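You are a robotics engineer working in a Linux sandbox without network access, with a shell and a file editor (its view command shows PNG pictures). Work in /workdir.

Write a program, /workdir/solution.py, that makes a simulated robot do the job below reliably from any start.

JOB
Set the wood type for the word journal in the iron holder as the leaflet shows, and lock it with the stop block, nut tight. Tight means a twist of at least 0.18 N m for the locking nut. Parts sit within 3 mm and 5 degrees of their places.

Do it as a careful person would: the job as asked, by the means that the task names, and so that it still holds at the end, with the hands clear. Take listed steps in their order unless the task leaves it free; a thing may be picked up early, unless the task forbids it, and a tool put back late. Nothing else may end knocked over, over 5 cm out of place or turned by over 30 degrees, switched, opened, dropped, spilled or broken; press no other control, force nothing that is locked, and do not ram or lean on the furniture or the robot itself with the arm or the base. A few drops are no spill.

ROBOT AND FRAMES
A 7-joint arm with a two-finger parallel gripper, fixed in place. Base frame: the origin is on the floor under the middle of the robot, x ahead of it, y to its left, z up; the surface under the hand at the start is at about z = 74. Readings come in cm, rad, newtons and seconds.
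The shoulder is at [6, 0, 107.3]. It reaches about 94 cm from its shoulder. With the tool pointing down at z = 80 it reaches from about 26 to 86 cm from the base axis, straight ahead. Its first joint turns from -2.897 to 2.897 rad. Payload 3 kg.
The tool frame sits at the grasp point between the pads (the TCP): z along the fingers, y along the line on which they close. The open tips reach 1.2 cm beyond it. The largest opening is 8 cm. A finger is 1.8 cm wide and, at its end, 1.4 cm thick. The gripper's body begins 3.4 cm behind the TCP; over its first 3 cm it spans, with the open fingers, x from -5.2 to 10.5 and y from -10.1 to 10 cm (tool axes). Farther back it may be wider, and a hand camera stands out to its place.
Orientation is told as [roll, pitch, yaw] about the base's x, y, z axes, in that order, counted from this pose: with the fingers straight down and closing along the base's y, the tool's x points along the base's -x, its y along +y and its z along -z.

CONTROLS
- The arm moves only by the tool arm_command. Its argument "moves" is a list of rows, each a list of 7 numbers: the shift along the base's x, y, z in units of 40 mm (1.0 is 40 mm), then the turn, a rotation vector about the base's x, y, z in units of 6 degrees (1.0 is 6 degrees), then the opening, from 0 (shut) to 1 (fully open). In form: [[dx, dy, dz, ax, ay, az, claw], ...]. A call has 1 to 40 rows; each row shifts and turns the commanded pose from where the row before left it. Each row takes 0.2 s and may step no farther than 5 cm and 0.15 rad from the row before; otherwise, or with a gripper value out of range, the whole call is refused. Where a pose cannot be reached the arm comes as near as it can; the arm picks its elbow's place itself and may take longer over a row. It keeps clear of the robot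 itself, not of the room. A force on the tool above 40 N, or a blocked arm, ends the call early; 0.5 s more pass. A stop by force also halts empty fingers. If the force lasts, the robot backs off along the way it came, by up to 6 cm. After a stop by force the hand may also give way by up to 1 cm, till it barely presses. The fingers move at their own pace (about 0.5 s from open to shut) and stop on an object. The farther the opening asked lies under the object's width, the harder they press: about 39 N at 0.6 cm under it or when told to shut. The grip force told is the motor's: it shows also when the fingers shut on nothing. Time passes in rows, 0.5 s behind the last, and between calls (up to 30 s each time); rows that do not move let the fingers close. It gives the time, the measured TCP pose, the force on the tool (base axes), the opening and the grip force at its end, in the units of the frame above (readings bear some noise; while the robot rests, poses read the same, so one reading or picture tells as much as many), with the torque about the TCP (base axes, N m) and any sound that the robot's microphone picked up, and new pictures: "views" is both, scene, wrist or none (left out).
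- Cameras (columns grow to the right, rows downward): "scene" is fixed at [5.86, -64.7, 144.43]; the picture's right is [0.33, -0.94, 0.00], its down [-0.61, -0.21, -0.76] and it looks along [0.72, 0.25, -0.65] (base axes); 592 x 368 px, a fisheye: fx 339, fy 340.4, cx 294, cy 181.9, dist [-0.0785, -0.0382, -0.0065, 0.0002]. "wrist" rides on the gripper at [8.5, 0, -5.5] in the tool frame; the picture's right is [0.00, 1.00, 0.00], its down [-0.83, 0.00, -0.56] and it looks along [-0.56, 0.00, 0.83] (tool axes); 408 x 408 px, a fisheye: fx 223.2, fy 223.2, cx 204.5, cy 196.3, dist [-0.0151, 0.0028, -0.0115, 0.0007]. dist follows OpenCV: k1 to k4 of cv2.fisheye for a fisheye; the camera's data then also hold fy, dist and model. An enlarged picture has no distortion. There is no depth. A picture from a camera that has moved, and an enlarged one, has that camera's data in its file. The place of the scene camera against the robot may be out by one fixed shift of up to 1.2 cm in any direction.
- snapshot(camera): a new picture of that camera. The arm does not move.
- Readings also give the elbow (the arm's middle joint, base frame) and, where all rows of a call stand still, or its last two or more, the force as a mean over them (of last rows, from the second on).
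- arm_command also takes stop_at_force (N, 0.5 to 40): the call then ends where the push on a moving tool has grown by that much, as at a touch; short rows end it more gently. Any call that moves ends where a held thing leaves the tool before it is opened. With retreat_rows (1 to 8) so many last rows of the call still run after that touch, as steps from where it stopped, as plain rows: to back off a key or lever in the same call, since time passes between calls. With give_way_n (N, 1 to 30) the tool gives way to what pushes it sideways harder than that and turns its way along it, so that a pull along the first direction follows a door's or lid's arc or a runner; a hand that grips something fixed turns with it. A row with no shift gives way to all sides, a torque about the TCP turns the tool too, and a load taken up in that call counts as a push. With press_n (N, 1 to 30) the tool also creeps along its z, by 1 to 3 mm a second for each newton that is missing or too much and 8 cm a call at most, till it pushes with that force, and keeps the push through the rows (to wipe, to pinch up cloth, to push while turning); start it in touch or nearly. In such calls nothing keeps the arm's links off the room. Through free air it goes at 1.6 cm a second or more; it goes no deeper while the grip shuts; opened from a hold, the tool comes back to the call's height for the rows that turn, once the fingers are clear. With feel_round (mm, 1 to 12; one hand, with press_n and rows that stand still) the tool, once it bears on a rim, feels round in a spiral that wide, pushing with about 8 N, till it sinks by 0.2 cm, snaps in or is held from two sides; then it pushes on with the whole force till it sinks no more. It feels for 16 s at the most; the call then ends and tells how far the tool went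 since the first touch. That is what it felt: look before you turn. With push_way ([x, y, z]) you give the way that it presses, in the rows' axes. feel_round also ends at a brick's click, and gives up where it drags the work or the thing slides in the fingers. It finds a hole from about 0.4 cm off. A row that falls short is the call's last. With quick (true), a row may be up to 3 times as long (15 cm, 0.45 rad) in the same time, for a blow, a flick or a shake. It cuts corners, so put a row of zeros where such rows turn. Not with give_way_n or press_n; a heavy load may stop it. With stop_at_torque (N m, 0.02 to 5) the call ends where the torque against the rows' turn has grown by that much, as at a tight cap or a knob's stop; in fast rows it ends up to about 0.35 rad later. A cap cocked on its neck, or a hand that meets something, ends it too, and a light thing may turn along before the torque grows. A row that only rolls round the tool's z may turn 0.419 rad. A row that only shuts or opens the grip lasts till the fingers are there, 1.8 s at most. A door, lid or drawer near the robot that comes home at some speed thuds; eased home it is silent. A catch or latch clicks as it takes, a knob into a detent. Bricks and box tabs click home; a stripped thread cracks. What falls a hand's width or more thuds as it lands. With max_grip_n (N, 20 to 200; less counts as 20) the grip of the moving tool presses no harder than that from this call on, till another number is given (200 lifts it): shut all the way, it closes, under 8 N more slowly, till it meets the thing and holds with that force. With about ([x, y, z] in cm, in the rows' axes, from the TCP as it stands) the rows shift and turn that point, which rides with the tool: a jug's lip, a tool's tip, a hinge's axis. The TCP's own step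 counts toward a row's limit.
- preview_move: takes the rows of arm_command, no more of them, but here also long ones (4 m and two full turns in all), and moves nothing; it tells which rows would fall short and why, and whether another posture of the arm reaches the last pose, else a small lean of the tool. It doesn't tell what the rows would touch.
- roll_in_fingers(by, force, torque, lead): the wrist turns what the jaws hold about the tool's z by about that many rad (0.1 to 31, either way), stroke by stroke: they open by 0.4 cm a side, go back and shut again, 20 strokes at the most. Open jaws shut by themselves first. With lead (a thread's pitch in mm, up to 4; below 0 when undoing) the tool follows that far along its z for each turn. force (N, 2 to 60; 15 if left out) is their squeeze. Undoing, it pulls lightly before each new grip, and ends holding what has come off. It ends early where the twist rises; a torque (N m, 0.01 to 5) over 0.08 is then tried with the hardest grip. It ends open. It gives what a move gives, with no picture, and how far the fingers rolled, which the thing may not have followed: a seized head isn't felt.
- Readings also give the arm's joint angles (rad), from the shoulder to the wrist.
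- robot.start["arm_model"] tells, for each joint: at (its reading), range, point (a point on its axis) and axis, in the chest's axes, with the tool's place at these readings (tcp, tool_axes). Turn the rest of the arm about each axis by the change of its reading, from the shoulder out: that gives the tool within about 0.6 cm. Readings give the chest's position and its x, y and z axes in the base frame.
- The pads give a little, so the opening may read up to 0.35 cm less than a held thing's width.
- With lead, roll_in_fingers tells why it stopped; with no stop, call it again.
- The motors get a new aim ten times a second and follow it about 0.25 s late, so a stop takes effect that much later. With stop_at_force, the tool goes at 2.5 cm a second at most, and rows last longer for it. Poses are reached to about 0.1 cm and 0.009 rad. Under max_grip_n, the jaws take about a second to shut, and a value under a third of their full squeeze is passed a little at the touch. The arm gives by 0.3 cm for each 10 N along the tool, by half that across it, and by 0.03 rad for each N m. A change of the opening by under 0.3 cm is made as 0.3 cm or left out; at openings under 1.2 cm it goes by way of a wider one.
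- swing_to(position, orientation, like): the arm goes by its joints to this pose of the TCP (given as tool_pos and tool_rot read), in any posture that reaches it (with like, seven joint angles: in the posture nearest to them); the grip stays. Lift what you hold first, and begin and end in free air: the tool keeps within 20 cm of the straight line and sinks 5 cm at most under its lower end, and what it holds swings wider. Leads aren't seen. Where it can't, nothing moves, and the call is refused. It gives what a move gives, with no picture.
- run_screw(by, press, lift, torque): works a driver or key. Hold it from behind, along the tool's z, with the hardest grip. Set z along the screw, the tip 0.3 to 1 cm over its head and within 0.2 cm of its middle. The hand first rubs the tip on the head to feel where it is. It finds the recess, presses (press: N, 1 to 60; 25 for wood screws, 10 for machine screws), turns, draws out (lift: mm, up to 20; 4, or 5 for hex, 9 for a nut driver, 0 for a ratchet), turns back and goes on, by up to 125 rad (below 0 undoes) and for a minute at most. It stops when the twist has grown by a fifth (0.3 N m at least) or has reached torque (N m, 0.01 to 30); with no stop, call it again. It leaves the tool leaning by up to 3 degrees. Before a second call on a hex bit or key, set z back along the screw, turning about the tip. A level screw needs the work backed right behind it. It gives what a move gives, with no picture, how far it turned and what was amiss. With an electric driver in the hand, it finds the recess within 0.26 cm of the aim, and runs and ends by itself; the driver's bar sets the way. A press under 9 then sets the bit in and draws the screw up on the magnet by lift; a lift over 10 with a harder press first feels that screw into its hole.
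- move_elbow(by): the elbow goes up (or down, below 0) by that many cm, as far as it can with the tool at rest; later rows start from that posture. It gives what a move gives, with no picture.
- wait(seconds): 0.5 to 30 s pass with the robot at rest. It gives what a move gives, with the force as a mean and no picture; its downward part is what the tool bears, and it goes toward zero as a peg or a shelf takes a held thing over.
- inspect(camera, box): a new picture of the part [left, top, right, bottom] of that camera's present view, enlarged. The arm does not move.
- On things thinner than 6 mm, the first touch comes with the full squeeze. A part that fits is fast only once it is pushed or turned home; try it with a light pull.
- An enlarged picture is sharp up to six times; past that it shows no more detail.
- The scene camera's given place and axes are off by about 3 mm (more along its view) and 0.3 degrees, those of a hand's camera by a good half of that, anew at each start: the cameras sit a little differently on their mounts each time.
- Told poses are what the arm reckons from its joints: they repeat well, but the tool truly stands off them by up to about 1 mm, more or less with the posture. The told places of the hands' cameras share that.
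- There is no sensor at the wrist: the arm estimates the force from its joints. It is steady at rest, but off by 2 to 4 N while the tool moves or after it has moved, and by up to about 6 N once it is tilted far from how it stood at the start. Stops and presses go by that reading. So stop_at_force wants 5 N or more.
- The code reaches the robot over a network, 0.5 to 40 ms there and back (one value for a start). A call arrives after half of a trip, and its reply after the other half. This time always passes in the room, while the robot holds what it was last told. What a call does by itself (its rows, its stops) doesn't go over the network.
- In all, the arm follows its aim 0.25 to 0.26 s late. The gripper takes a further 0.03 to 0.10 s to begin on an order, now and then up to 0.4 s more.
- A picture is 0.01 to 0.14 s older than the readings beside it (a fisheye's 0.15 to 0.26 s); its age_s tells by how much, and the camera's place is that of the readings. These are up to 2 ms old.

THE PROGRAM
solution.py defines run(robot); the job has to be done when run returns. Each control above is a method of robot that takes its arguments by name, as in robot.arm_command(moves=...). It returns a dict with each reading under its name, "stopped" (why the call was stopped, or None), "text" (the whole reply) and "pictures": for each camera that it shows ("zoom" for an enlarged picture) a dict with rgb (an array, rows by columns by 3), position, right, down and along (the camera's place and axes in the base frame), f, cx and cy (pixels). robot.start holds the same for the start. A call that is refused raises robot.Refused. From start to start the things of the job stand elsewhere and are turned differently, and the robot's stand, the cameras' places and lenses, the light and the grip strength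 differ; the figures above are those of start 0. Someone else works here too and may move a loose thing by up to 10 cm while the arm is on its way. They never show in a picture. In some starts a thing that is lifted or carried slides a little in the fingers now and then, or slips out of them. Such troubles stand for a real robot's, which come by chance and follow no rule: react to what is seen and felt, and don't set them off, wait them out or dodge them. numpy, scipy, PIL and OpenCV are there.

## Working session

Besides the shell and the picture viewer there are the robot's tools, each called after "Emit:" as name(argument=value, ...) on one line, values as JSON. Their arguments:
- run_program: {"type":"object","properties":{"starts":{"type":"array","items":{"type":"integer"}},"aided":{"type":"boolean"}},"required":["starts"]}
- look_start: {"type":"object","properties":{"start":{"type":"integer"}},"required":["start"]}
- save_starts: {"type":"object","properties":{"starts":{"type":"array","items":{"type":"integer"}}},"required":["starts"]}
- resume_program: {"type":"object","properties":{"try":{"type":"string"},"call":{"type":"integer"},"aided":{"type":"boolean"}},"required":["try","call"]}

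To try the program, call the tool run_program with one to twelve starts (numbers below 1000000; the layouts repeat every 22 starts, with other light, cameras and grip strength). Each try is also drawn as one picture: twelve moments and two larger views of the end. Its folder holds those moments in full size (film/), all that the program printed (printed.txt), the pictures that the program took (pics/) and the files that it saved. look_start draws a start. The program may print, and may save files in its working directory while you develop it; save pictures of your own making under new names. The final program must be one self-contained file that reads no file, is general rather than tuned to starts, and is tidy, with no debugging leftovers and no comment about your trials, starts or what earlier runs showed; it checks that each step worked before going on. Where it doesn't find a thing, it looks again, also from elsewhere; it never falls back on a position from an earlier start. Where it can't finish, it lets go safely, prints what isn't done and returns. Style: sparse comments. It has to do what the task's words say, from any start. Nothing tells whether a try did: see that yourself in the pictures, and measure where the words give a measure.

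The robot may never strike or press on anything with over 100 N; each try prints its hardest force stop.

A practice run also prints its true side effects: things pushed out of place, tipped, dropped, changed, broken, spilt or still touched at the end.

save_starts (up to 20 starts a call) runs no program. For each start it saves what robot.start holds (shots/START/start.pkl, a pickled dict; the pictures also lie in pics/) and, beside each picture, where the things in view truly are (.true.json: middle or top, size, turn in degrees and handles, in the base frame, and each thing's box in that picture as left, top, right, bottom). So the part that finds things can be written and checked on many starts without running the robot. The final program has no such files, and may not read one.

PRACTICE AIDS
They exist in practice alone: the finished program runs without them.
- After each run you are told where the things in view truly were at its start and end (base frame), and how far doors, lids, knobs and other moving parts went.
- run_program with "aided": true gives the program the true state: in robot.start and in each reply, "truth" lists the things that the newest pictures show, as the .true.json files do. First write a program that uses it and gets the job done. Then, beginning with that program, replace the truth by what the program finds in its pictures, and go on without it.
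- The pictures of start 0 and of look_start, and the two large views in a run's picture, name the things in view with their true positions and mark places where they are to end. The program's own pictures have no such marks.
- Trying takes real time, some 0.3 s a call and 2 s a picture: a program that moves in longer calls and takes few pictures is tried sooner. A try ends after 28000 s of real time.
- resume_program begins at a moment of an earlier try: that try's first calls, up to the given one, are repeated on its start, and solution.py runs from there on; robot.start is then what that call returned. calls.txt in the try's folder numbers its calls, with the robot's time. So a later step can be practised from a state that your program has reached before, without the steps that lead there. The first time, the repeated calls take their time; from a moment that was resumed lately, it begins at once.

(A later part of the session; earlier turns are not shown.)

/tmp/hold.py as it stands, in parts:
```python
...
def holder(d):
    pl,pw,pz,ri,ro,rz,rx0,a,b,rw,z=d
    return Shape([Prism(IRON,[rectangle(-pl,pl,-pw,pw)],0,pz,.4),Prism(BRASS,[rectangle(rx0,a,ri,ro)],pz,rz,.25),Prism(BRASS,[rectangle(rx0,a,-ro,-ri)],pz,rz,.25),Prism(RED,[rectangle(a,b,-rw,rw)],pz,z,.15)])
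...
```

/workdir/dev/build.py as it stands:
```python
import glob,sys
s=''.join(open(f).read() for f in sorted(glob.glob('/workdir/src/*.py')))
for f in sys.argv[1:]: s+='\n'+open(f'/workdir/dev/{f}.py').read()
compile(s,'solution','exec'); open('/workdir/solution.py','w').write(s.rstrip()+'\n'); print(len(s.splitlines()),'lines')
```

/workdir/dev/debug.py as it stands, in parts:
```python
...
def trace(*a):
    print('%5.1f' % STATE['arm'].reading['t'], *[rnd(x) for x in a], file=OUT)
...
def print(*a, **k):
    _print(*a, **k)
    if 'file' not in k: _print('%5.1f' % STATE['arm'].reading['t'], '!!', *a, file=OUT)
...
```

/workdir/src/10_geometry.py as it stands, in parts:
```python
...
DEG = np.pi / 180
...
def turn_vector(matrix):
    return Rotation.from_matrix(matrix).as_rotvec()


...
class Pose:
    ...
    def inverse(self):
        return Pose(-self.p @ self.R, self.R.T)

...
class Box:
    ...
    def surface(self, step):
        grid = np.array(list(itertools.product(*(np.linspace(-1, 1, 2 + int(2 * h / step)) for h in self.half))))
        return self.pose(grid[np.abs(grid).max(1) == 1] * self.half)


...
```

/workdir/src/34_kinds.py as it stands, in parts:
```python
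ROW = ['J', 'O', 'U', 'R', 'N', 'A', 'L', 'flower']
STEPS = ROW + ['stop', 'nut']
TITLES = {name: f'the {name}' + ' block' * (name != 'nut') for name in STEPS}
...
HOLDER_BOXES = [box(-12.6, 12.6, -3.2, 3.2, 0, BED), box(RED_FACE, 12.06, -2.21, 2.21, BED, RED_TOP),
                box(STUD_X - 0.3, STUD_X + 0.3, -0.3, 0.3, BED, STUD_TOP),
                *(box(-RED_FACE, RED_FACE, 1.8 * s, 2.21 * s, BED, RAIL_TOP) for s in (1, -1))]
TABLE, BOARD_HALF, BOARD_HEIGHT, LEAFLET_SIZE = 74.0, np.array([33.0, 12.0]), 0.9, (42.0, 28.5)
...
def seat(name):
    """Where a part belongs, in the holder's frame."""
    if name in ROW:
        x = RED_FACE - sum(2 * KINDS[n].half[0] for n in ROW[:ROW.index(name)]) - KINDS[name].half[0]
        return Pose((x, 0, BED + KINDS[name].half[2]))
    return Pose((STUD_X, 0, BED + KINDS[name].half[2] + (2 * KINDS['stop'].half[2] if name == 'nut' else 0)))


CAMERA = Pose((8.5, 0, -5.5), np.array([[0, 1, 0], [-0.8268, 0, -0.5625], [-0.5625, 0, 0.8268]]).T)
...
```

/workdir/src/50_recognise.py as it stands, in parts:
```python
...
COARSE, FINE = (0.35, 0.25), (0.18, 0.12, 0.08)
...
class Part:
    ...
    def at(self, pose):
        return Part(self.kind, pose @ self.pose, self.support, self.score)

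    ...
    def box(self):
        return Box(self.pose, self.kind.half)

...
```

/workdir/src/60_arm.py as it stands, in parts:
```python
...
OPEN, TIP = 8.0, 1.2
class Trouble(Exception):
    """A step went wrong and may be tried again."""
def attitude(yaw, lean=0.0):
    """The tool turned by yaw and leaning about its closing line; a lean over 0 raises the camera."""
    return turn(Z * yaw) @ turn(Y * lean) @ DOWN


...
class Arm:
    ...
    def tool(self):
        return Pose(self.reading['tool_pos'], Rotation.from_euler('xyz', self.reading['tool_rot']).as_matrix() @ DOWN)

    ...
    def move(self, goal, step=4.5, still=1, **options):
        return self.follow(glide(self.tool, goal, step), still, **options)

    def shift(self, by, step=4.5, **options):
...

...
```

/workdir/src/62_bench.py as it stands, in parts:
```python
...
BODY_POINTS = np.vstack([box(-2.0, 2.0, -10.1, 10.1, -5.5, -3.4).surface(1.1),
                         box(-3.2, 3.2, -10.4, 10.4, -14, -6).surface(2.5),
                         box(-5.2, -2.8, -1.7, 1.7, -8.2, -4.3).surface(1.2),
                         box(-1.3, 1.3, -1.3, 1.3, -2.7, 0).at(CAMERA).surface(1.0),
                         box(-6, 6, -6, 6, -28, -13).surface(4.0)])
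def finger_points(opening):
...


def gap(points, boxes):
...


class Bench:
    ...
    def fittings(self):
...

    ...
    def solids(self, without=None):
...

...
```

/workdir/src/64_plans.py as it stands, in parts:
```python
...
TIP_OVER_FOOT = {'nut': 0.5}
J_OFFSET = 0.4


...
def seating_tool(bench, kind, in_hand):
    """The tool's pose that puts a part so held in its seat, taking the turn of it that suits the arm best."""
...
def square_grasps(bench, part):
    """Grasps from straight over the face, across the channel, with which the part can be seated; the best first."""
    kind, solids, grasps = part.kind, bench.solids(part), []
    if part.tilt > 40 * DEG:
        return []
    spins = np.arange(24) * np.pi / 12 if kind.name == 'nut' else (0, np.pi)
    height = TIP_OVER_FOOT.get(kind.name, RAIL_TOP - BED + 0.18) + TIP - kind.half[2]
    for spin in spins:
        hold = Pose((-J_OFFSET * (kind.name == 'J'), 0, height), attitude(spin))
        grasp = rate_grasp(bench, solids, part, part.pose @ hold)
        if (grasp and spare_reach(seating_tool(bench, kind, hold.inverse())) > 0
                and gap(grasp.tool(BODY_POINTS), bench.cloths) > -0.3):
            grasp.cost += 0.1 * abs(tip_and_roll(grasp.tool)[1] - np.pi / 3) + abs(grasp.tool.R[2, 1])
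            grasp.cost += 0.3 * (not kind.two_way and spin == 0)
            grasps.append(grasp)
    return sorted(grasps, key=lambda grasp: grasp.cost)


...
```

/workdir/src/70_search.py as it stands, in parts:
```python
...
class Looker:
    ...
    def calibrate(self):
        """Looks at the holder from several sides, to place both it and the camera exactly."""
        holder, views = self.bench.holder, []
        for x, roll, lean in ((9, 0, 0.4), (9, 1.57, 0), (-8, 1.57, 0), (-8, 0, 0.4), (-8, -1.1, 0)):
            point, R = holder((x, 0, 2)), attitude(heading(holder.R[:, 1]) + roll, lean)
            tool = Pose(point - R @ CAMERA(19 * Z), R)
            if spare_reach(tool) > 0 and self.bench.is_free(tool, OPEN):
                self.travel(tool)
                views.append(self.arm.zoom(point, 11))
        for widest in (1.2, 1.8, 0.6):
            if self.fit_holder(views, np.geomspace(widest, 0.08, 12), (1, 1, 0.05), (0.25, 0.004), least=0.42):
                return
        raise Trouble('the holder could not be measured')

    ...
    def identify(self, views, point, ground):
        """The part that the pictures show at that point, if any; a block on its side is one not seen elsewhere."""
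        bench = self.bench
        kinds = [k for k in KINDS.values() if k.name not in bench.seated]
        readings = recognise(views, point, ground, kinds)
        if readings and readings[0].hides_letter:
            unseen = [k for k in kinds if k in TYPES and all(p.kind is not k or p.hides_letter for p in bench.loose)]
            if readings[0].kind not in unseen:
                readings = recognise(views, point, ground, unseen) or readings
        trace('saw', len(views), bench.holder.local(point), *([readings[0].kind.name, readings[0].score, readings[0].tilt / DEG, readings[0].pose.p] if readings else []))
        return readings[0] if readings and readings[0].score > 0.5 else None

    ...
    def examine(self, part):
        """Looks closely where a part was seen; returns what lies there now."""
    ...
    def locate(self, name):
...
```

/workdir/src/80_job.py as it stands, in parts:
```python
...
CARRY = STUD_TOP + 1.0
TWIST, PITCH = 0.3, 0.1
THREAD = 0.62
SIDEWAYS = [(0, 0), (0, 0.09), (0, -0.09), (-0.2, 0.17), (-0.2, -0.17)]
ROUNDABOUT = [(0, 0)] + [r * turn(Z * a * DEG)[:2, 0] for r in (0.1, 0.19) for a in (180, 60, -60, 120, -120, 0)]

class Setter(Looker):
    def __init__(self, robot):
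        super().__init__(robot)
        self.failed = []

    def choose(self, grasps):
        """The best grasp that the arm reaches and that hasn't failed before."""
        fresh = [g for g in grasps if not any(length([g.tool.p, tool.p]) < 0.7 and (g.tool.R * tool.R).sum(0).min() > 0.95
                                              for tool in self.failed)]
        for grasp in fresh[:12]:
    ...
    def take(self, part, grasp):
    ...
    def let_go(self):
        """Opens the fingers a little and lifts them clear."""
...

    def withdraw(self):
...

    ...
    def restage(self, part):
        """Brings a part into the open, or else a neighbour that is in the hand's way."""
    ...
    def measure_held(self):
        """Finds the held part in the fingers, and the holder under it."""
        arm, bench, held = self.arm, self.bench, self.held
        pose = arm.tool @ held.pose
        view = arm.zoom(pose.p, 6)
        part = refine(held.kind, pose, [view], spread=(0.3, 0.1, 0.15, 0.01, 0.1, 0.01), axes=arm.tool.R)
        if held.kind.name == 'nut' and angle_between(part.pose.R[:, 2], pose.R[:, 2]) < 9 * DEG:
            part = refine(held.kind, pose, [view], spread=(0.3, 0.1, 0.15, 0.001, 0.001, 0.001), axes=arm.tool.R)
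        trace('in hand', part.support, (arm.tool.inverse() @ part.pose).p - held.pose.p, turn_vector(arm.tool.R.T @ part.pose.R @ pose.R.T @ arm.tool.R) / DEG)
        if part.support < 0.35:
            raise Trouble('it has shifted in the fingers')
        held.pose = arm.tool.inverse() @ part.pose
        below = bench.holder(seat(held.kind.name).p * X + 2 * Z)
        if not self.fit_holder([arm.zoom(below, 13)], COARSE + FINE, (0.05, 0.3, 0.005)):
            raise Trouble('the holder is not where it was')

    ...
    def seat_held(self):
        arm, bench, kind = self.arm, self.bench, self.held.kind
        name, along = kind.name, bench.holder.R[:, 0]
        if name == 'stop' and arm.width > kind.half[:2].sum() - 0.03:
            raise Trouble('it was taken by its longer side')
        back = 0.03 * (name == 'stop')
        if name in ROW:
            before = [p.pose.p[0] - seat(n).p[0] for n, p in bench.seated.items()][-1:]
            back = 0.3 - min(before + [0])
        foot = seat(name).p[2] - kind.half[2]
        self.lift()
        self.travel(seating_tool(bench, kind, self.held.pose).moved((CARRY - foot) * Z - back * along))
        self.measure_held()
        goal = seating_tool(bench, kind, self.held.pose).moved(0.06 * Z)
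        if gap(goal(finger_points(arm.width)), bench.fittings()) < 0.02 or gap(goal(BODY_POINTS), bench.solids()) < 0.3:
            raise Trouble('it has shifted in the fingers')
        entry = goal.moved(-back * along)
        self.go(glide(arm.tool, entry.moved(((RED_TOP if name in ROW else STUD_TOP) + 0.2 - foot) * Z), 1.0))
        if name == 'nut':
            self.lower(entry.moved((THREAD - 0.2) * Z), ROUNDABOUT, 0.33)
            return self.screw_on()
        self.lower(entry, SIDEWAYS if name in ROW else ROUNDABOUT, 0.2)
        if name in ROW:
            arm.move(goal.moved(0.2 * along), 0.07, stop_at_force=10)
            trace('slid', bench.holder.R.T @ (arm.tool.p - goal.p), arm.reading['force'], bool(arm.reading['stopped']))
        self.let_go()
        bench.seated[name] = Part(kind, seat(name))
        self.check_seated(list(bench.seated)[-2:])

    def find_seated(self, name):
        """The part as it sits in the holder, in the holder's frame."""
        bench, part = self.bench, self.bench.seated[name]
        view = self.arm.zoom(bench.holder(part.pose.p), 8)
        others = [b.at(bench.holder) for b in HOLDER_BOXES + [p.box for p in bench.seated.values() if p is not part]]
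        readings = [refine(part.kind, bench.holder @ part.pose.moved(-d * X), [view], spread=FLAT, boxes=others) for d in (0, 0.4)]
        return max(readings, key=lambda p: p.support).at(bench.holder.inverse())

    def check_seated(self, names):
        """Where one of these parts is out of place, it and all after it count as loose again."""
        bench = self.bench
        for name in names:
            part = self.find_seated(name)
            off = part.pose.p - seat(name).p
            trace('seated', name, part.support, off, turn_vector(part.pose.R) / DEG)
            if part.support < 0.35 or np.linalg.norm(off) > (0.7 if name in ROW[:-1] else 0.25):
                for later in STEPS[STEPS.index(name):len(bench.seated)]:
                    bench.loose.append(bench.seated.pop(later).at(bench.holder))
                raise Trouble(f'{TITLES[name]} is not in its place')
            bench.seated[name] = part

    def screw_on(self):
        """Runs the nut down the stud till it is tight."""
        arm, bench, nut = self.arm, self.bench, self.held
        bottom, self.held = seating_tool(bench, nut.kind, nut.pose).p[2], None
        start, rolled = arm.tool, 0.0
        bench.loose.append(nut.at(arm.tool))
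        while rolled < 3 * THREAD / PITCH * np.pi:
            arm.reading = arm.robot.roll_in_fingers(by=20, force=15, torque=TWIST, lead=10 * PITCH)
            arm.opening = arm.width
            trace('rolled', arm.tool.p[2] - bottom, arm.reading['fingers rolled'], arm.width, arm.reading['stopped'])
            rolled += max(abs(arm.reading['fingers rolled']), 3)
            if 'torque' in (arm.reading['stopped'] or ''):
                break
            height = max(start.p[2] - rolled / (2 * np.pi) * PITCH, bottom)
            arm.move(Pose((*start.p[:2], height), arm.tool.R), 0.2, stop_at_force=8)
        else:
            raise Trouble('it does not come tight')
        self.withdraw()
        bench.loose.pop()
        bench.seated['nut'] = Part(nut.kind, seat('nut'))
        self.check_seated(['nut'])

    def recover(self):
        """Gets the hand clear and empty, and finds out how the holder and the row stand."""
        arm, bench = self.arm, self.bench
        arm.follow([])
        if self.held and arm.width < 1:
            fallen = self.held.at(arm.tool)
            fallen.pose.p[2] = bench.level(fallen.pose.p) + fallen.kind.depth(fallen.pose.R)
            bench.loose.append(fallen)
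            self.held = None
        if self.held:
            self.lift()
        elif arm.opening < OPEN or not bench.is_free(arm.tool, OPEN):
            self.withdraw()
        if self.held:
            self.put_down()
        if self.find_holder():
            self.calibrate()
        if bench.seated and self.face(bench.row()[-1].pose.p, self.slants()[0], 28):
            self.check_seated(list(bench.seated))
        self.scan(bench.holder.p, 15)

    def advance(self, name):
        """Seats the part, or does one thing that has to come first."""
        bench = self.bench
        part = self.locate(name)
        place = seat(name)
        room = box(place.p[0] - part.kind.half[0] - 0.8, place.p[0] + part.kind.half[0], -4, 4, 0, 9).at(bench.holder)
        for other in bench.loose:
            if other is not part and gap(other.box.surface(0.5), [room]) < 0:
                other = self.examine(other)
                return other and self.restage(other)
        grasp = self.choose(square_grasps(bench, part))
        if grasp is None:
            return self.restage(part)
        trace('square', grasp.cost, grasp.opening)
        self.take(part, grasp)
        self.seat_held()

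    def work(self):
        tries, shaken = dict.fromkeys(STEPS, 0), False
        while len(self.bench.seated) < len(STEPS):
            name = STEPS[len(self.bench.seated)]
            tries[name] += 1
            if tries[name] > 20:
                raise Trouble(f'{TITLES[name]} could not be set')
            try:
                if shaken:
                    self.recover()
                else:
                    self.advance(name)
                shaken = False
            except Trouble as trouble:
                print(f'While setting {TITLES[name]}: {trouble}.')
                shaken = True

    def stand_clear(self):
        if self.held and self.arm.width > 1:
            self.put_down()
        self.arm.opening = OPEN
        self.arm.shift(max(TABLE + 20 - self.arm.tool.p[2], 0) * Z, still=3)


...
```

View /tmp/a.png

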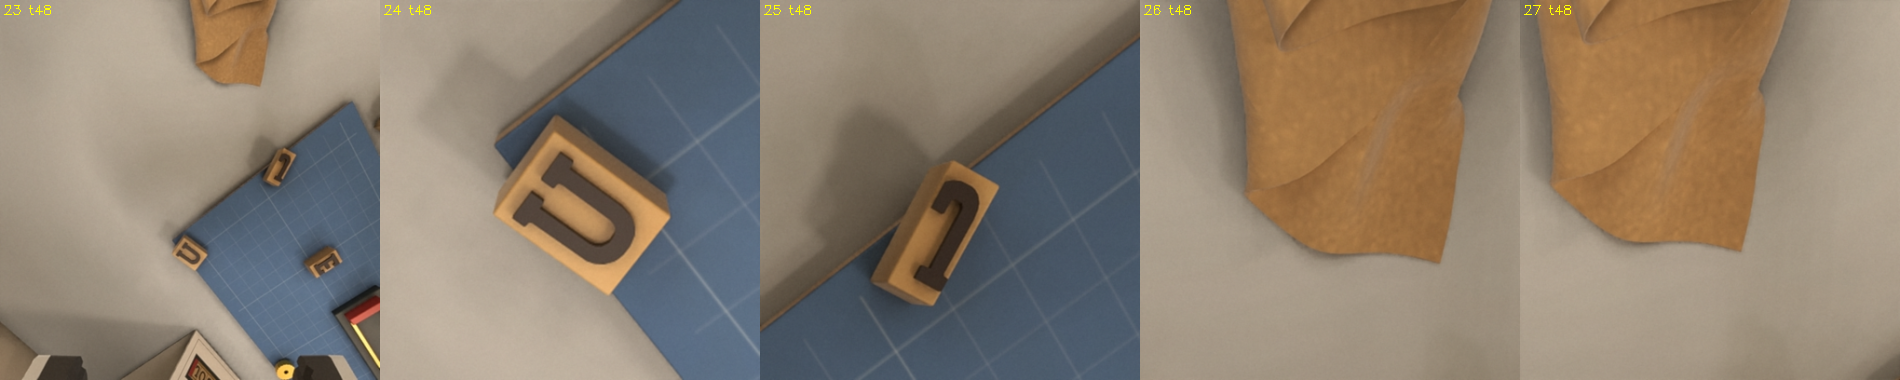

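```bash
cd /workdir && python3 - <<'EOF'
import re
def sub(f,a,b,n=1):
    s=open(f).read(); assert s.count(a)==n,(f,a,s.count(a)); open(f,'w').write(s.replace(a,b))
P,S,J='src/64_plans.py','src/70_search.py','src/80_job.py'
sub(P,"J_OFFSET = 0.4\n","")
sub(P,"""    for spin in spins:
        hold = Pose((-J_OFFSET * (kind.name == 'J'), 0, height), attitude(spin))
""","""    # A narrow block is held off centre, so that the fingers don't stand out toward the one before it.
    aside = max(1.15 - kind.half[0], 0)
    for spin in spins:
        hold = Pose((-aside, 0, height), attitude(spin))
""")
sub(S,"""        for x, roll, lean in ((9, 0, 0.4), (9, 1.57, 0), (-8, 1.57, 0), (-8, 0, 0.4), (-8, -1.1, 0)):
""","""        for x, roll, lean, distance in ((9, 0, 0.4, 28), (9, 1.57, 0, 14), (-8, 1.57, 0, 14), (-8, 0, 0.4, 19),
                                        (-8, -1.1, 0, 19)):
""")
sub(S,"CAMERA(19 * Z)","CAMERA(distance * Z)")
sub(S,"return readings[0] if readings and readings[0].score > 0.5 else None","return next((p for p in readings[:1] if p.score > 0.55 and p.support > 0.5), None)")
sub(J,"TWIST, PITCH = 0.3, 0.1\nTHREAD = 0.62\n","PITCH, THREAD = 0.1, 0.62\nTWIST, GENTLER_TWIST = 0.27, 0.22\n")
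sub(J,"COARSE + FINE, (0.05, 0.3, 0.005)):","COARSE + FINE, (0.05, 0.3, 0.005), least=0.22):")
sub(J,"back = 0.03 * (name == 'stop')","back = 0.08 * (name == 'stop')")
sub(J,"""        if gap(goal(finger_points(arm.width)), bench.fittings()) < 0.02 or gap(goal(BODY_POINTS), bench.solids()) < 0.3:
""","""        fingers = bench.holder.local(goal(finger_points(arm.width)))
        if gap(fingers, HOLDER_BOXES) < 0.02 or gap(goal(BODY_POINTS), bench.solids()) < 0.3:
""")
s=open(J).read()
a=s.index("    def screw_on(self):"); b=s.index("    def recover(self):")
s=s[:a]+'''    def screw_on(self):
        """Runs the nut down the stud till it has twice stood the full twist."""
        arm, bench, nut = self.arm, self.bench, self.held
        bottom, self.held = seating_tool(bench, nut.kind, nut.pose).p[2], None
        start, rolled, stops = arm.tool, 0.0, 0
        whole_way = 2 * np.pi * THREAD / PITCH
        bench.loose.append(nut.at(arm.tool))
        while stops < 2:
            if rolled > 2.5 * whole_way:
                raise Trouble('it does not come tight')
            twist = TWIST if rolled < 1.3 * whole_way else GENTLER_TWIST
            arm.reading = arm.robot.roll_in_fingers(by=20, force=15, torque=twist, lead=10 * PITCH)
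            arm.opening = arm.width
            trace('rolled', arm.tool.p[2] - bottom, arm.reading['fingers rolled'], arm.width, arm.reading['stopped'])
            if arm.width < 2 * nut.kind.half[0]:
                raise Trouble('it came off the stud')
            rolled += max(abs(arm.reading['fingers rolled']), 3)
            stops = stops + 1 if 'torque' in (arm.reading['stopped'] or '') else 0
            if not stops:
                height = max(start.p[2] - rolled / (2 * np.pi) * PITCH, bottom)
                arm.move(Pose((*start.p[:2], height), arm.tool.R), 0.2, stop_at_force=8)
        self.withdraw()
        bench.loose.pop()
        bench.seated['nut'] = Part(nut.kind, seat('nut'))
        self.check_seated(['nut'])

'''+s[b:]
a=s.index("    def advance(self, name):")
s=s[:a]+'''    def advance(self, name):
        """Seats the part, or does one thing that has to come first."""
        bench = self.bench
        part, place = self.locate(name), seat(name)
        local = part.at(bench.holder.inverse())
        if is_home(local) and name != 'nut':
            bench.loose.remove(part)
            bench.seated[name] = local
            return
        room = box(place.p[0] - part.kind.half[0] - 0.8, place.p[0] + part.kind.half[0], -4, 4, 0, 9).at(bench.holder)
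        for other in bench.loose:
            if other is not part and gap(other.box.surface(0.5), [room]) < 0:
                other = self.examine(other)
                if other:
                    self.restage(other)
                return
        grasp = self.choose(square_grasps(bench, part))
        if grasp is None:
            self.restage(part)
            return
        trace('square', grasp.cost, grasp.opening)
        self.take(part, grasp)
        if is_home(local):
            self.screw_on()
        else:
            self.seat_held()

    def work(self):
        if not any(attempt('looking round', self.prepare) for _ in range(3)):
            raise Trouble('the bench could not be measured')
        tries, well = dict.fromkeys(STEPS, 0), True
        while len(self.bench.seated) < len(STEPS):
            name = STEPS[len(self.bench.seated)]
            tries[name] += 1
            if tries[name] > 20:
                raise Trouble(f'{TITLES[name]} could not be set')
            well = attempt(f'setting {TITLES[name]}', self.advance, name) if well else attempt('recovering', self.recover)

    def stand_clear(self):
        arm = self.arm
        if self.held and arm.width > 1 and not attempt('letting go', self.put_down):
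            arm.shift((TABLE + TIP - arm.tool.p[2]) * Z, 0.4, stop_at_force=6)
            self.let_go()
        arm.opening = OPEN
        arm.shift(max(TABLE + 20 - arm.tool.p[2], 0) * Z, still=3)


def run(robot):
    setter = Setter(robot)
    for stage in (setter.work, setter.stand_clear):
        try:
            stage()
        except Missing as missing:
            print(f'Could not find {missing}.')
        except (Trouble, robot.Refused) as trouble:
            print(f'Gave up: {trouble}.')
    left = [TITLES[name] for name in STEPS if name not in setter.bench.seated]
    print(f"Not set: {', '.join(left)}." if left else 'The type is set and locked.')
'''
s=s.replace('''class Setter(Looker):
''','''def attempt(what, step, *arguments):
    try:
        step(*arguments)
    except Trouble as trouble:
        print(f'While {what}: {trouble}.')
        return False
    return True


def is_home(part):
    """Whether a part, told in the holder's frame, sits in its place; the nut may be anywhere on the thread."""
    kind, off = part.kind, part.pose.p - seat(part.kind.name).p
    if kind.name == 'nut':
        return np.hypot(*off[:2]) < 0.3 and off[2] < THREAD + 0.4 and part.tilt < 10 * DEG
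    ahead = abs(part.pose.R[0, 0]) if kind.two_way else part.pose.R[0, 0]
    square = ahead > np.cos(4.5 * DEG) and part.tilt < 4.5 * DEG
    # A letter with a gap before it is pushed home by the next one.
    return square and abs(off[2]) < 0.3 and np.hypot(*off[:2]) < (0.7 if kind.name in ROW[:-1] else 0.25)


class Setter(Looker):
''')
s=s.replace('''            off = part.pose.p - seat(name).p
            trace('seated', name, part.support, off, turn_vector(part.pose.R) / DEG)
            if part.support < 0.35 or np.linalg.norm(off) > (0.7 if name in ROW[:-1] else 0.25):
''','''            trace('seated', name, part.support, part.pose.p - seat(name).p, turn_vector(part.pose.R) / DEG)
            if part.support < 0.35 or not is_home(part):
''')
s=s.replace('''        others = [b.at(bench.holder) for b in HOLDER_BOXES + [p.box for p in bench.seated.values() if p is not part]]
''','''        others = [b.at(bench.holder) for b in HOLDER_BOXES + [p.box for p in bench.seated.values() if p is not part]]
        others += [p.box for p in bench.loose if p.kind.name == 'nut']
''')
open(J,'w').write(s)
EOF
python3 dev/build.py debug
```

```text
1739 lines
```

Emit:
run_program(starts=[5,6,13,15,16,20])

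```text
start 5: the program ran to its end; ended at 762 s after 412 calls; force stops 0; side effects: none; picture: runs/019_start5/film.png
truly, at the start (base frame, cm): letter j block middle [61.5, 30.8, 76.1], turned 116.0 degrees; letter o block middle [18.4, 72.7, 75.6], turned -156.0 degrees; letter u block middle [75.9, 43.1, 75.2], turned -150.0 degrees; letter r block middle [36.2, 77.5, 76.1], turned 57.0 degrees; letter n block middle [48.5, 66.6, 76.1], turned 122.0 degrees; letter a block middle [27.7, 74.8, 76.1], turned 94.0 degrees; letter l block middle [43.1, 64.0, 76.1], turned -139.0 degrees; flower block middle [45.7, 19.3, 75.2], turned -140.0 degrees; stop block middle [53.0, 57.2, 75.9], turned -144.0 degrees; locking nut middle [41.2, 72.9, 75.6], turned -8.0 degrees; letter e block middle [60.1, 36.8, 76.1], turned -45.0 degrees; brown muslin middle [77.3, 9.0, 76.6], its own corners [[76.2, 7.1, 74.1], [83.8, 4.6, 74.8], [71.2, 11.2, 79.5], [71.1, 19.6, 74.1]], 13% lying open; iron type holder middle [45.3, 50.2, 77.0], turned -45.0 degrees; blue project board middle [46.7, 51.6, 74.4], turned -45.0 degrees
truly, at the end (base frame, cm): letter j block middle [52.6, 42.8, 77.3], turned -45.0 degrees; letter o block middle [51.2, 44.2, 77.3], turned 135.0 degrees; letter u block middle [49.5, 45.9, 77.3], turned -45.0 degrees; letter r block middle [47.9, 47.6, 77.3], turned -45.0 degrees; letter n block middle [46.2, 49.2, 77.3], turned -45.0 degrees; letter a block middle [44.4, 51.1, 77.3], turned -45.0 degrees; letter l block middle [42.8, 52.8, 77.3], turned -45.0 degrees; flower block middle [41.1, 54.4, 77.3], turned -45.0 degrees; stop block middle [38.8, 56.7, 77.1], turned -45.0 degrees; locking nut middle [38.7, 56.8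, 78.8], turned 7.0 degrees; iron type holder middle [45.3, 50.2, 77.0], turned -45.0 degrees; letter t block middle [31.8, 65.0, 76.1], turned -45.0 degrees; blue project board middle [46.7, 51.6, 74.4], turned -45.0 degrees; type leaflet middle [65.2, 69.3, 87.3], turned -44.0 degrees; letter e block middle [60.1, 36.8, 76.1], turned -45.0 degrees
The type is set and locked.

start 6: the program ran to its end; ended at 818 s after 372 calls; force stops 0; side effects: none; picture: runs/019_start6/film.png
truly, at the start (base frame, cm): letter j block middle [76.7, -19.6, 75.2], turned 33.0 degrees; letter o block middle [62.0, 49.1, 76.1], turned -147.0 degrees; letter u block middle [68.1, -12.5, 76.1], turned 70.0 degrees; letter r block middle [68.2, 55.3, 75.2], turned -108.0 degrees; letter n block middle [78.9, 2.9, 75.3], turned 70.0 degrees; letter a block middle [56.5, 39.3, 76.1], turned -99.0 degrees; letter l block middle [75.5, 38.5, 76.1], turned 130.0 degrees; flower block middle [49.6, -0.9, 75.2], turned -20.0 degrees; stop block middle [75.8, 29.4, 75.9], turned 127.0 degrees; locking nut middle [71.0, 3.1, 75.6], turned 58.0 degrees; iron type holder middle [62.5, 18.5, 77.0], turned -90.0 degrees; letter t block middle [63.5, 38.5, 76.1], turned -90.0 degrees; blue project board middle [64.5, 18.5, 74.4], turned -90.0 degrees
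truly, at the end (base frame, cm): letter j block middle [62.6, 8.3, 77.3], turned -90.0 degrees; letter o block middle [62.5, 10.2, 77.3], turned -90.0 degrees; letter u block middle [62.5, 12.6, 77.3], turned -90.0 degrees; letter r block middle [62.5, 15.0, 77.3], turned -90.0 degrees; letter n block middle [62.5, 17.4, 77.3], turned -90.0 degrees; letter a block middle [62.5, 20.0, 77.3], turned -90.0 degrees; letter l block middle [62.5, 22.2, 77.3], turned -90.0 degrees; flower block middle [62.5, 24.6, 77.3], turned 90.0 degrees; stop block middle [62.4, 28.0, 77.1], turned -90.0 degrees; locking nut middle [62.5, 27.9, 78.8], turned 63.0 degrees; iron type holder middle [62.5, 18.6, 77.0], turned -90.0 degrees; letter t block middle [63.5, 38.5, 76.1], turned -90.0 degrees; blue project board middle [64.5, 18.5, 74.4], turned -90.0 degrees; type leaflet middle [90.8, 19.0, 87.3], turned -88.0 degrees; letter e block middle [63.5, -1.5, 76.1], turned -90.0 degrees
The type is set and locked.

start 13: the program ran to its end; ended at 882 s after 604 calls; force stops 0; side effects: none; picture: runs/019_start13/film.png
truly, at the start (base frame, cm): letter j block middle [62.3, -11.6, 76.1], turned -54.0 degrees; letter o block middle [57.8, 44.2, 76.1], turned 123.0 degrees; letter u block middle [69.0, -20.9, 75.2], turned 125.0 degrees; letter r block middle [73.1, 44.2, 76.1], turned -157.0 degrees; letter n block middle [74.3, 1.5, 76.1], turned 50.0 degrees; letter a block middle [60.8, 53.0, 75.7], turned 35.0 degrees; letter l block middle [72.9, 34.7, 76.1], turned 52.0 degrees; flower block middle [53.1, -11.6, 76.1], turned 69.0 degrees; stop block middle [78.4, 25.8, 75.4], turned 176.0 degrees; locking nut middle [78.1, 18.1, 75.2],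 turned 85.0 degrees; iron type holder middle [62.5, 18.5, 77.0], turned -90.0 degrees; blue project board middle [64.5, 18.5, 74.4], turned -90.0 degrees; letter e block middle [63.5, -1.5, 76.1], turned -90.0 degrees; letter t block middle [63.5, 38.5, 76.1], turned -90.0 degrees
truly, at the end (base frame, cm): letter j block middle [62.5, 8.1, 77.3], turned -90.0 degrees; letter o block middle [62.5, 10.0, 77.3], turned 90.0 degrees; letter u block middle [62.5, 12.5, 77.3], turned -90.0 degrees; letter r block middle [62.5, 14.8, 77.3], turned -90.0 degrees; letter n block middle [62.6, 17.2, 77.3], turned -90.0 degrees; letter a block middle [62.5, 19.8, 77.3], turned -90.0 degrees; letter l block middle [62.5, 22.1, 77.3], turned -90.0 degrees; flower block middle [62.5, 24.4, 77.3], turned 90.0 degrees; stop block middle [62.6, 27.7, 77.1], turned -90.0 degrees; locking nut middle [62.6, 27.8, 78.8], turned -129.0 degrees; iron type holder middle [62.5, 18.4, 77.0], turned -90.0 degrees; letter t block middle [63.5, 38.5, 76.1], turned -90.0 degrees; blue project board middle [64.5, 18.5, 74.4], turned -90.0 degrees; type leaflet middle [91.5, 18.5, 87.3], turned -90.0 degrees
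While setting the R block: stopped in row 6: the held thing left the tool; the commanded pose is now the measured one.
While setting the stop block: stopped in row 5: the held thing left the tool; the commanded pose is now the measured one.
While setting the stop block: it does not go down into its place.
The type is set and locked.

start 15: the program ran to its end; ended at 836 s after 493 calls; force stops 0; side effects: none; picture: runs/019_start15/film.png
truly, at the start (base frame, cm): letter j block middle [77.1, 40.2, 74.7], turned -171.0 degrees; letter o block middle [20.9, 72.0, 75.2], turned -38.0 degrees; letter u block middle [81.9, 25.1, 75.2], turned 163.0 degrees; letter r block middle [38.7, 73.0, 76.1], turned -168.0 degrees; letter n block middle [64.4, 51.9, 75.8], turned 10.0 degrees; letter a block middle [30.3, 59.6, 76.1], turned 47.0 degrees; letter l block middle [43.8, 69.1, 76.1], turned 48.0 degrees; flower block middle [63.1, 21.5, 76.1], turned 76.0 degrees; stop block middle [48.3, 61.6, 75.9], turned 121.0 degrees; locking nut middle [72.3, 45.8, 74.7], turned -151.0 degrees; letter t block middle [35.4, 61.5, 76.1], turned -45.0 degrees; yellow t-shirt middle [10.2, 80.8, 77.2], its own corners (two of the hem, then the upper outer ends) [[4.9, 74.9, 74.1], [9.4, 80.6, 74.1], [20.6, 77.3, 74.1], [0.9, 82.3, 74.1]], the middle of its top edge [17.7, 85.1, 74.5], 20% lying open
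truly, at the end (base frame, cm): letter j block middle [56.1, 39.3, 77.3], turned -45.0 degrees; letter o block middle [54.7, 40.6, 77.3], turned -45.0 degrees; letter u block middle [53.0, 42.4, 77.3], turned -45.0 degrees; letter r block middle [51.4, 44.0, 77.3], turned -45.0 degrees; letter n block middle [49.7, 45.6, 77.3], turned -45.0 degrees; letter a block middle [47.8, 47.5, 77.3], turned -45.0 degrees; letter l block middle [46.2, 49.1, 77.3], turned -45.0 degrees; flower block middle [44.5, 50.8, 77.3], turned 135.0 degrees; stop block middle [42.1, 53.2, 77.1], turned 136.0 degrees; locking nut middle [42.2, 53.1, 78.8], turned -174.0 degrees; iron type holder middle [48.8, 46.6, 77.0], turned -45.0 degrees; letter t block middle [35.4, 61.5, 76.1], turned -45.0 degrees; blue project board middle [50.2, 48.1, 74.4], turned -45.0 degrees; type leaflet middle [69.3, 67.2, 87.3], turned -45.0 degrees
While setting the R block: it no longer lies where it was seen.
While setting the nut: stopped in row 9: the held thing left the tool; the commanded pose is now the measured one.
The type is set and locked.

start 16: the program ran to its end; ended at 878 s after 514 calls; force stops 0; side effects: none; picture: runs/019_start16/film.png
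truly, at the start (base frame, cm): letter j block middle [72.5, 33.6, 76.1], turned -67.0 degrees; letter o block middle [20.7, 74.9, 75.2], turned -173.0 degrees; letter u block middle [79.0, 28.5, 75.2], turned -62.0 degrees; letter r block middle [34.6, 78.9, 76.1], turned -164.0 degrees; letter n block middle [50.8, 58.5, 76.1], turned 175.0 degrees; letter a block middle [20.8, 65.9, 76.1], turned 150.0 degrees; letter l block middle [43.6, 66.8, 76.1], turned -110.0 degrees; flower block middle [52.1, 24.2, 75.2], turned 136.0 degrees; stop block middle [38.9, 74.2, 75.9], turned -34.0 degrees; locking nut middle [63.9, 52.5, 75.1], turned 151.0 degrees; letter t block middle [31.8, 65.1, 76.1], turned -45.0 degrees; iron type holder middle [45.3, 50.2, 77.0], turned -45.0 degrees; blue project board middle [46.7, 51.6, 74.4], turned -45.0 degrees; yellow t-shirt middle [6.6, 84.3, 77.2], its own corners (two of the hem, then the upper outer ends) [[1.4, 78.4, 74.1], [5.8, 84.1, 74.1], [17.1, 80.8, 74.1], [-2.7, 85.9, 74.1]], the middle of its top edge [14.1, 88.7, 74.5], 20% lying open
truly, at the end (base frame, cm): letter j block middle [52.6, 42.9, 77.3], turned -45.0 degrees; letter o block middle [51.2, 44.2, 77.3], turned -45.0 degrees; letter u block middle [49.5, 45.9, 77.3], turned -45.0 degrees; letter r block middle [47.8, 47.6, 77.3], turned -45.0 degrees; letter n block middle [46.2, 49.3, 77.3], turned -45.0 degrees; letter a block middle [44.3, 51.1, 77.3], turned -45.0 degrees; letter l block middle [42.7, 52.7, 77.3], turned -45.0 degrees; flower block middle [41.1, 54.4, 77.3], turned 135.0 degrees; stop block middle [38.7, 56.7, 77.1], turned 135.0 degrees; locking nut middle [38.7, 56.8, 78.8], turned -137.0 degrees; iron type holder middle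 [45.3, 50.2, 77.0], turned -45.0 degrees; letter t block middle [31.8, 65.0, 76.1], turned -45.0 degrees; blue project board middle [46.7, 51.6, 74.4], turned -45.0 degrees; type leaflet middle [65.7, 70.7, 87.3], turned -45.0 degrees
While setting the stop block: stopped in row 8: the held thing left the tool; the commanded pose is now the measured one.
While setting the stop block: stopped in row 8: the held thing left the tool; the commanded pose is now the measured one.
The type is set and locked.

start 20: the program ran to its end; ended at 717 s after 381 calls; force stops 0; side effects: none; picture: runs/019_start20/film.png
truly, at the start (base frame, cm): letter j block middle [74.7, -19.2, 76.1], turned -151.0 degrees; letter o block middle [68.3, 49.5, 75.2], turned 161.0 degrees; letter u block middle [82.7, -16.4, 75.7], turned -152.0 degrees; letter r block middle [79.1, 48.5, 75.1], turned -118.0 degrees; letter n block middle [80.5, -8.8, 76.1], turned 19.0 degrees; letter a block middle [60.2, 44.5, 76.1], turned -60.0 degrees; letter l block middle [74.3, 13.3, 76.1], turned 46.0 degrees; flower block middle [55.7, -11.5, 75.7], turned -63.0 degrees; stop block middle [79.4, 23.7, 75.9], turned 93.0 degrees; locking nut middle [71.7, 29.0, 75.6], turned 100.0 degrees; iron type holder middle [67.5, 13.5, 77.0], turned -90.0 degrees; blue project board middle [69.5, 13.5, 74.4], turned -90.0 degrees; letter t block middle [68.5, 33.5, 76.1], turned -90.0 degrees; letter e block middle [68.5, -6.5, 76.1], turned -90.0 degrees
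truly, at the end (base frame, cm): letter j block middle [67.4, 3.2, 77.3], turned -90.0 degrees; letter o block middle [67.4, 5.1, 77.3], turned 90.0 degrees; letter u block middle [67.4, 7.5, 77.3], turned -90.0 degrees; letter r block middle [67.4, 9.9, 77.3], turned -90.0 degrees; letter n block middle [67.4, 12.2, 77.3], turned -90.0 degrees; letter a block middle [67.4, 14.9, 77.3], turned -90.0 degrees; letter l block middle [67.4, 17.1, 77.3], turned -90.0 degrees; flower block middle [67.4, 19.5, 77.3], turned -90.0 degrees; stop block middle [67.3, 22.8, 77.1], turned 90.0 degrees; locking nut middle [67.4, 22.8, 78.8], turned 72.0 degrees; iron type holder middle [67.4, 13.5, 77.0], turned -90.0 degrees; letter t block middle [68.5, 33.5, 76.1], turned -90.0 degrees; blue project board middle [69.5, 13.5, 74.4], turned -90.0 degrees; type leaflet middle [95.1, 11.1, 87.3], turned -91.0 degrees; letter e block middle [68.5, -6.5, 76.1], turned -90.0 degrees
The type is set and locked.
```

```bash
cd /workdir && for s in 5 6 13 15 16 20; do echo "== $s"; head -4 runs/019_start$s/trace.txt | cut -c1-130; grep -E "shift|!!|stopped|preview|rolled|gone|True$|calls" runs/019_start$s/trace.txt | cut -c1-140; done
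```

```text
== 5
  4.5 holder 0.65 [-0.0,0.15] 0.09
  8.6 leaflet [[-20.81,17.71,-0.78],[23.59,18.36,-0.78],[1.18,32.2,23.95]]
 24.1 holder 0.6 [-0.12,0.05] -0.13 [0.14,0.16,-0.22] [0.03,0.03,0.05]
 26.9 saw 1 [-34.54,-3.3,0.8] O 0.92 17.31 [18.48,72.71,75.56]
115.8 shift O 0.29 3.93 [0.06,-0.13,-0.99]
179.2 shift U 5.25 4.47 [0.48,0.21,-0.85]
221.9 shift U 1.55 4.97 [-0.26,0.46,-0.85]
294.6 shift R 0.25 4.97 [0.22,0.34,-0.91]
343.1 shift N 0.08 4.14 [0.12,0.07,-0.99]
459.4 down [0.0,0.0] [0.01,0.02,0.73] [-0.2,-1.0,1.5] True
537.8 shift nut 0.41 4.16 [0.07,0.27,-0.96]
581.3 down [0.0,0.0] [-0.01,-0.02,0.08] [0.5,0.4,2.6] True
642.5 rolled 0.18 19.37 3.93 None
      stopped: the twist at the wrist rose to the torque asked for [-0.7, 0.7, -0.7] call 407
721.1 rolled -0.05 18.08 3.81 the twist at the wrist rose to the torque asked for
      stopped: the twist at the wrist rose to the torque asked for [0.6, 0.9, 1.0] call 408
757.5 rolled -0.05 4.68 3.81 the twist at the wrist rose to the torque asked for
761.5 !! The type is set and locked.
calls 412 pics 122 real 1468
== 6
  3.9 holder 0.47 [-0.04,0.13] -0.12
  8.1 leaflet [[-21.54,17.53,-0.78],[22.84,19.01,-0.78],[0.17,32.5,23.92]]
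 23.6 holder 0.67 [-0.27,0.12] 0.08 [0.11,0.07,0.27] [0.0,0.04,-0.09]
 26.8 saw 1 [-30.23,-0.21,0.8] O 0.87 0.27 [61.88,49.21,76.11]
119.9 down [0.0,0.0] [0.01,0.07,0.74] [1.4,-0.3,-3.2] True
168.5 shift R 0.32 4.97 [0.13,0.39,-0.91]
231.2 shift N 4.17 4.97 [0.27,-0.04,-0.96]
273.4 shift N 2.14 4.97 [-0.09,-0.52,-0.85]
436.8 shift stop 0.35 5.17 [0.31,0.27,-0.91]
527.5 down [0.0,0.0] [-0.07,-0.0,0.01] [1.4,-0.2,-2.1] True
588.9 rolled 0.33 19.02 3.94 None
649.3 rolled 0.03 15.71 4.04 None
      stopped: the twist at the wrist rose to the torque asked for [1.3, 0.6, -1.9] call 364
692.2 rolled 0.07 3.88 5.99 the twist at the wrist rose to the torque asked for
754.6 rolled 0.2 9.63 3.72 None
      stopped: the twist at the wrist rose to the torque asked for [1.6, 1.0, -3.8] call 367
798.6 rolled -0.08 3.56 3.79 the twist at the wrist rose to the torque asked for
      stopped: the twist at the wrist rose to the torque asked for [2.1, 0.9, -1.3] call 368
814.0 rolled -0.06 1.12 3.79 the twist at the wrist rose to the torque asked for
818.0 !! The type is set and locked.
calls 372 pics 115 real 1614
== 13
  3.7 holder 0.54 [-0.03,0.16] -0.02
  7.9 leaflet [[-21.15,19.06,-0.78],[23.25,18.72,-0.78],[1.16,33.03,23.97]]
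 23.4 holder 0.56 [-0.13,-0.17] 0.16 [0.0,-0.05,-0.13] [-0.03,0.38,0.0]
 26.6 saw 1 [-25.56,-4.81,0.8] O 0.9 0.58 [57.87,44.2,76.06]
153.2 shift R 0.13 4.97 [0.13,0.05,-0.99]
      stopped: stopped in row 6: the held thing left the tool; the commanded pose is now the measured one [0.0, -0.7, 0.0] call 154
187.5 !! While setting the R block: stopped in row 6: the held thing left the tool; the commanded pose is now the measured one.
194.2 gone R
282.6 shift A 0.34 4.97 [0.12,-0.17,-0.98]
407.6 shift stop 0.32 4.97 [0.14,0.02,-0.99]
      stopped: stopped in row 5: the held thing left the tool; the commanded pose is now the measured one [-0.9, -1.7, -1.2] call 364
448.6 !! While setting the stop block: stopped in row 5: the held thing left the tool; the commanded pose is now the measured one.
456.7 gone stop
507.1 down [0.0,0.0] [0.03,-0.0,1.59] [-0.9,-0.6,0.9] True
508.5 down [0.0,0.0] [0.01,-0.0,1.59] [-1.0,0.1,0.1] True
511.1 down [-0.1,0.0] [-0.08,-0.0,1.61] [-1.2,-1.6,1.1] True
516.5 down [0.05,0.09] [0.04,0.14,1.6] [-5.7,-1.6,1.5] True
522.1 down [0.05,-0.09] [0.06,-0.03,1.59] [-0.6,-0.7,1.4] True
525.7 down [-0.05,0.09] [-0.08,0.05,1.59] [-1.3,-0.1,0.5] True
531.3 down [-0.05,-0.09] [-0.03,-0.05,1.6] [2.5,-1.1,1.0] True
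536.2 down [0.1,0.0] [0.07,-0.02,1.6] [-0.7,2.9,1.6] True
541.6 down [-0.19,0.0] [-0.1,-0.0,1.59] [-1.1,-3.7,1.2] True
546.9 down [0.1,0.16] [0.06,0.14,1.62] [-3.5,0.8,0.2] True
552.6 down [0.1,-0.16] [0.06,-0.08,1.59] [0.1,0.1,0.0] True
558.1 down [-0.09,0.16] [-0.07,0.12,1.6] [-5.7,-1.8,1.4] True
563.5 down [-0.09,-0.16] [-0.11,-0.08,1.59] [-0.8,-0.6,-0.9] True
569.2 down [0.19,0.0] [0.09,0.03,1.61] [0.0,1.1,0.1] True
569.2 !! While setting the stop block: it does not go down into its place.
633.2 shift nut 4.01 4.16 [0.14,-0.01,-0.99]
662.3 shift nut 2.77 4.16 [-0.6,-0.43,-0.67]
716.5 down [0.0,0.0] [-0.0,-0.01,0.09] [-0.8,-1.7,-0.4] True
776.6 rolled 0.32 19.02 3.77 None
846.8 rolled 0.08 18.85 3.77 None
      stopped: the twist at the wrist rose to the torque asked for [-0.9, -0.7, -0.5] call 599
867.0 rolled -0.05 0.04 3.77 the twist at the wrist rose to the torque asked for
      stopped: the twist at the wrist rose to the torque asked for [0.7, 0.6, -0.5] call 600
877.8 rolled -0.04 0.04 3.77 the twist at the wrist rose to the torque asked for
881.8 !! The type is set and locked.
calls 604 pics 178 real 1707
== 15
  4.8 holder 0.55 [-0.04,0.22] -0.09
  8.9 leaflet [[-21.58,19.29,-0.77],[22.82,19.24,-0.77],[0.63,33.53,23.89]]
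 24.7 holder 0.68 [0.21,-0.07] 0.15 [-0.2,-0.02,-0.23] [-0.15,0.27,-0.13]
 27.6 saw 1 [-37.52,-2.61,0.8] O 0.93 0.3 [20.91,71.93,75.25]
 85.0 shift J 4.49 4.97 [0.16,0.23,-0.96]
128.7 shift J 3.68 4.97 [0.14,-0.24,-0.96]
226.1 shift U 0.17 4.04 [0.08,0.26,-0.96]
284.4 shift R 0.17 3.78 [-0.06,0.27,-0.96]
289.3 !! While setting the R block: it no longer lies where it was seen.
345.4 shift N 0.81 4.97 [0.44,-0.08,-0.89]
532.1 shift nut 0.55 4.16 [0.09,0.27,-0.96]
      stopped: stopped in row 9: the held thing left the tool; the commanded pose is now the measured one [-0.7, 0.2, 0.4] call 393
541.5 !! While setting the nut: stopped in row 9: the held thing left the tool; the commanded pose is now the measured one.
574.1 shift nut 4.21 3.11 [0.05,0.13,-0.99]
601.6 shift nut 2.42 4.16 [0.69,-0.27,-0.67]
721.6 rolled 0.32 19.37 3.87 None
781.9 rolled -0.02 15.71 3.77 None
      stopped: the twist at the wrist rose to the torque asked for [1.2, -1.0, 1.1] call 488
806.9 rolled -0.05 2.48 3.7 the twist at the wrist rose to the torque asked for
      stopped: the twist at the wrist rose to the torque asked for [0.5, -1.0, 1.0] call 489
831.6 rolled 0.01 1.76 3.81 the twist at the wrist rose to the torque asked for
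835.7 !! The type is set and locked.
calls 493 pics 155 real 1530
== 16
  4.8 holder 0.45 [-0.04,0.14] -0.02
  8.9 leaflet [[-21.59,18.65,-0.78],[22.81,18.77,-0.78],[0.57,32.93,23.92]]
 24.3 holder 0.64 [-0.11,-0.04] 0.07 [-0.06,-0.07,0.06] [0.06,0.21,-0.03]
 27.0 saw 1 [-28.38,-6.0,0.8] A 0.9 0.41 [20.82,65.91,76.13]
111.6 shift O 3.94 4.97 [-0.0,-0.01,-1.0]
157.0 shift O 2.28 4.97 [-0.34,0.41,-0.85]
182.9 put [0.03,0.05,0.29] [1.4,0.8,2.2] stopped in row 8: the force on the tool changed by as much as was asked; the commanded pose now lie
245.3 shift R 0.74 4.97 [0.62,0.18,-0.77]
429.6 shift stop 0.21 5.17 [0.13,0.24,-0.96]
      stopped: stopped in row 8: the held thing left the tool; the commanded pose is now the measured one [0.9, 0.5, -0.6] call 343
479.7 !! While setting the stop block: stopped in row 8: the held thing left the tool; the commanded pose is now the measured one.
487.9 gone stop
492.4 shift stop 0.09 5.17 [-0.0,0.0,-1.0]
      stopped: stopped in row 8: the held thing left the tool; the commanded pose is now the measured one [1.4, 1.2, -0.9] call 396
533.2 !! While setting the stop block: stopped in row 8: the held thing left the tool; the commanded pose is now the measured one.
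574.0 down [0.0,0.0] [-0.02,-0.02,1.6] [2.3,0.5,1.1] True
575.4 down [0.0,0.0] [-0.01,-0.02,1.6] [2.2,0.9,1.1] True
580.8 down [-0.1,0.0] [-0.12,-0.0,1.59] [0.2,1.2,1.3] True
586.2 down [0.05,0.09] [0.04,0.14,1.59] [-2.7,-0.5,-0.1] True
591.5 down [0.05,-0.09] [0.07,-0.06,1.59] [1.3,4.6,-1.7] True
595.9 down [-0.05,0.09] [-0.09,0.05,1.58] [0.1,1.1,1.3] True
611.4 shift nut 2.46 4.16 [0.08,-0.1,-0.99]
660.1 down [0.0,0.0] [0.01,0.06,0.39] [0.8,1.3,1.3] True
661.8 down [0.0,0.0] [0.01,0.04,0.39] [1.2,1.4,1.4] True
664.7 down [-0.1,0.0] [-0.14,-0.03,-0.01] [-0.2,2.3,0.2] True
725.1 rolled 0.15 19.37 3.67 None
      stopped: the twist at the wrist rose to the torque asked for [1.2, 0.8, -0.9] call 509
802.9 rolled -0.14 18.27 3.71 the twist at the wrist rose to the torque asked for
      stopped: the twist at the wrist rose to the torque asked for [0.7, 1.9, -2.2] call 510
873.6 rolled -0.14 14.17 3.92 the twist at the wrist rose to the torque asked for
877.5 !! The type is set and locked.
calls 514 pics 154 real 1729
== 20
  3.9 holder 0.58 [0.01,0.08] 0.23
  8.2 leaflet [[-21.37,17.62,-0.77],[23.02,17.23,-0.77],[0.95,31.7,23.89]]
 23.9 holder 0.68 [-0.03,0.05] -0.23 [-0.01,0.04,0.0] [-0.08,0.12,0.28]
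 27.0 saw 1 [-35.78,0.39,0.8] O 0.92 0.28 [68.23,49.48,75.19]
146.7 shift U 0.55 4.97 [0.19,0.25,-0.95]
210.9 shift R 7.45 5.43 [0.45,0.45,-0.77]
252.2 shift R 2.4 4.97 [0.13,0.51,-0.85]
441.4 shift stop 0.03 5.17 [0.0,-0.01,-1.0]
496.4 down [0.0,0.0] [0.11,0.03,0.1] [-1.5,-0.4,1.2] True
523.8 down [0.0,0.0] [0.0,-0.01,0.0] [-0.6,-0.2,1.7] True
586.9 rolled 0.2 19.2 3.88 None
649.4 rolled -0.01 15.71 3.78 None
      stopped: the twist at the wrist rose to the torque asked for [-0.5, 0.9, -0.6] call 376
683.7 rolled -0.05 3.23 3.78 the twist at the wrist rose to the torque asked for
      stopped: the twist at the wrist rose to the torque asked for [-0.5, -0.2, 0.2] call 377
712.6 rolled -0.05 3.54 3.67 the twist at the wrist rose to the torque asked for
716.7 !! The type is set and locked.
calls 381 pics 119 real 1427
```

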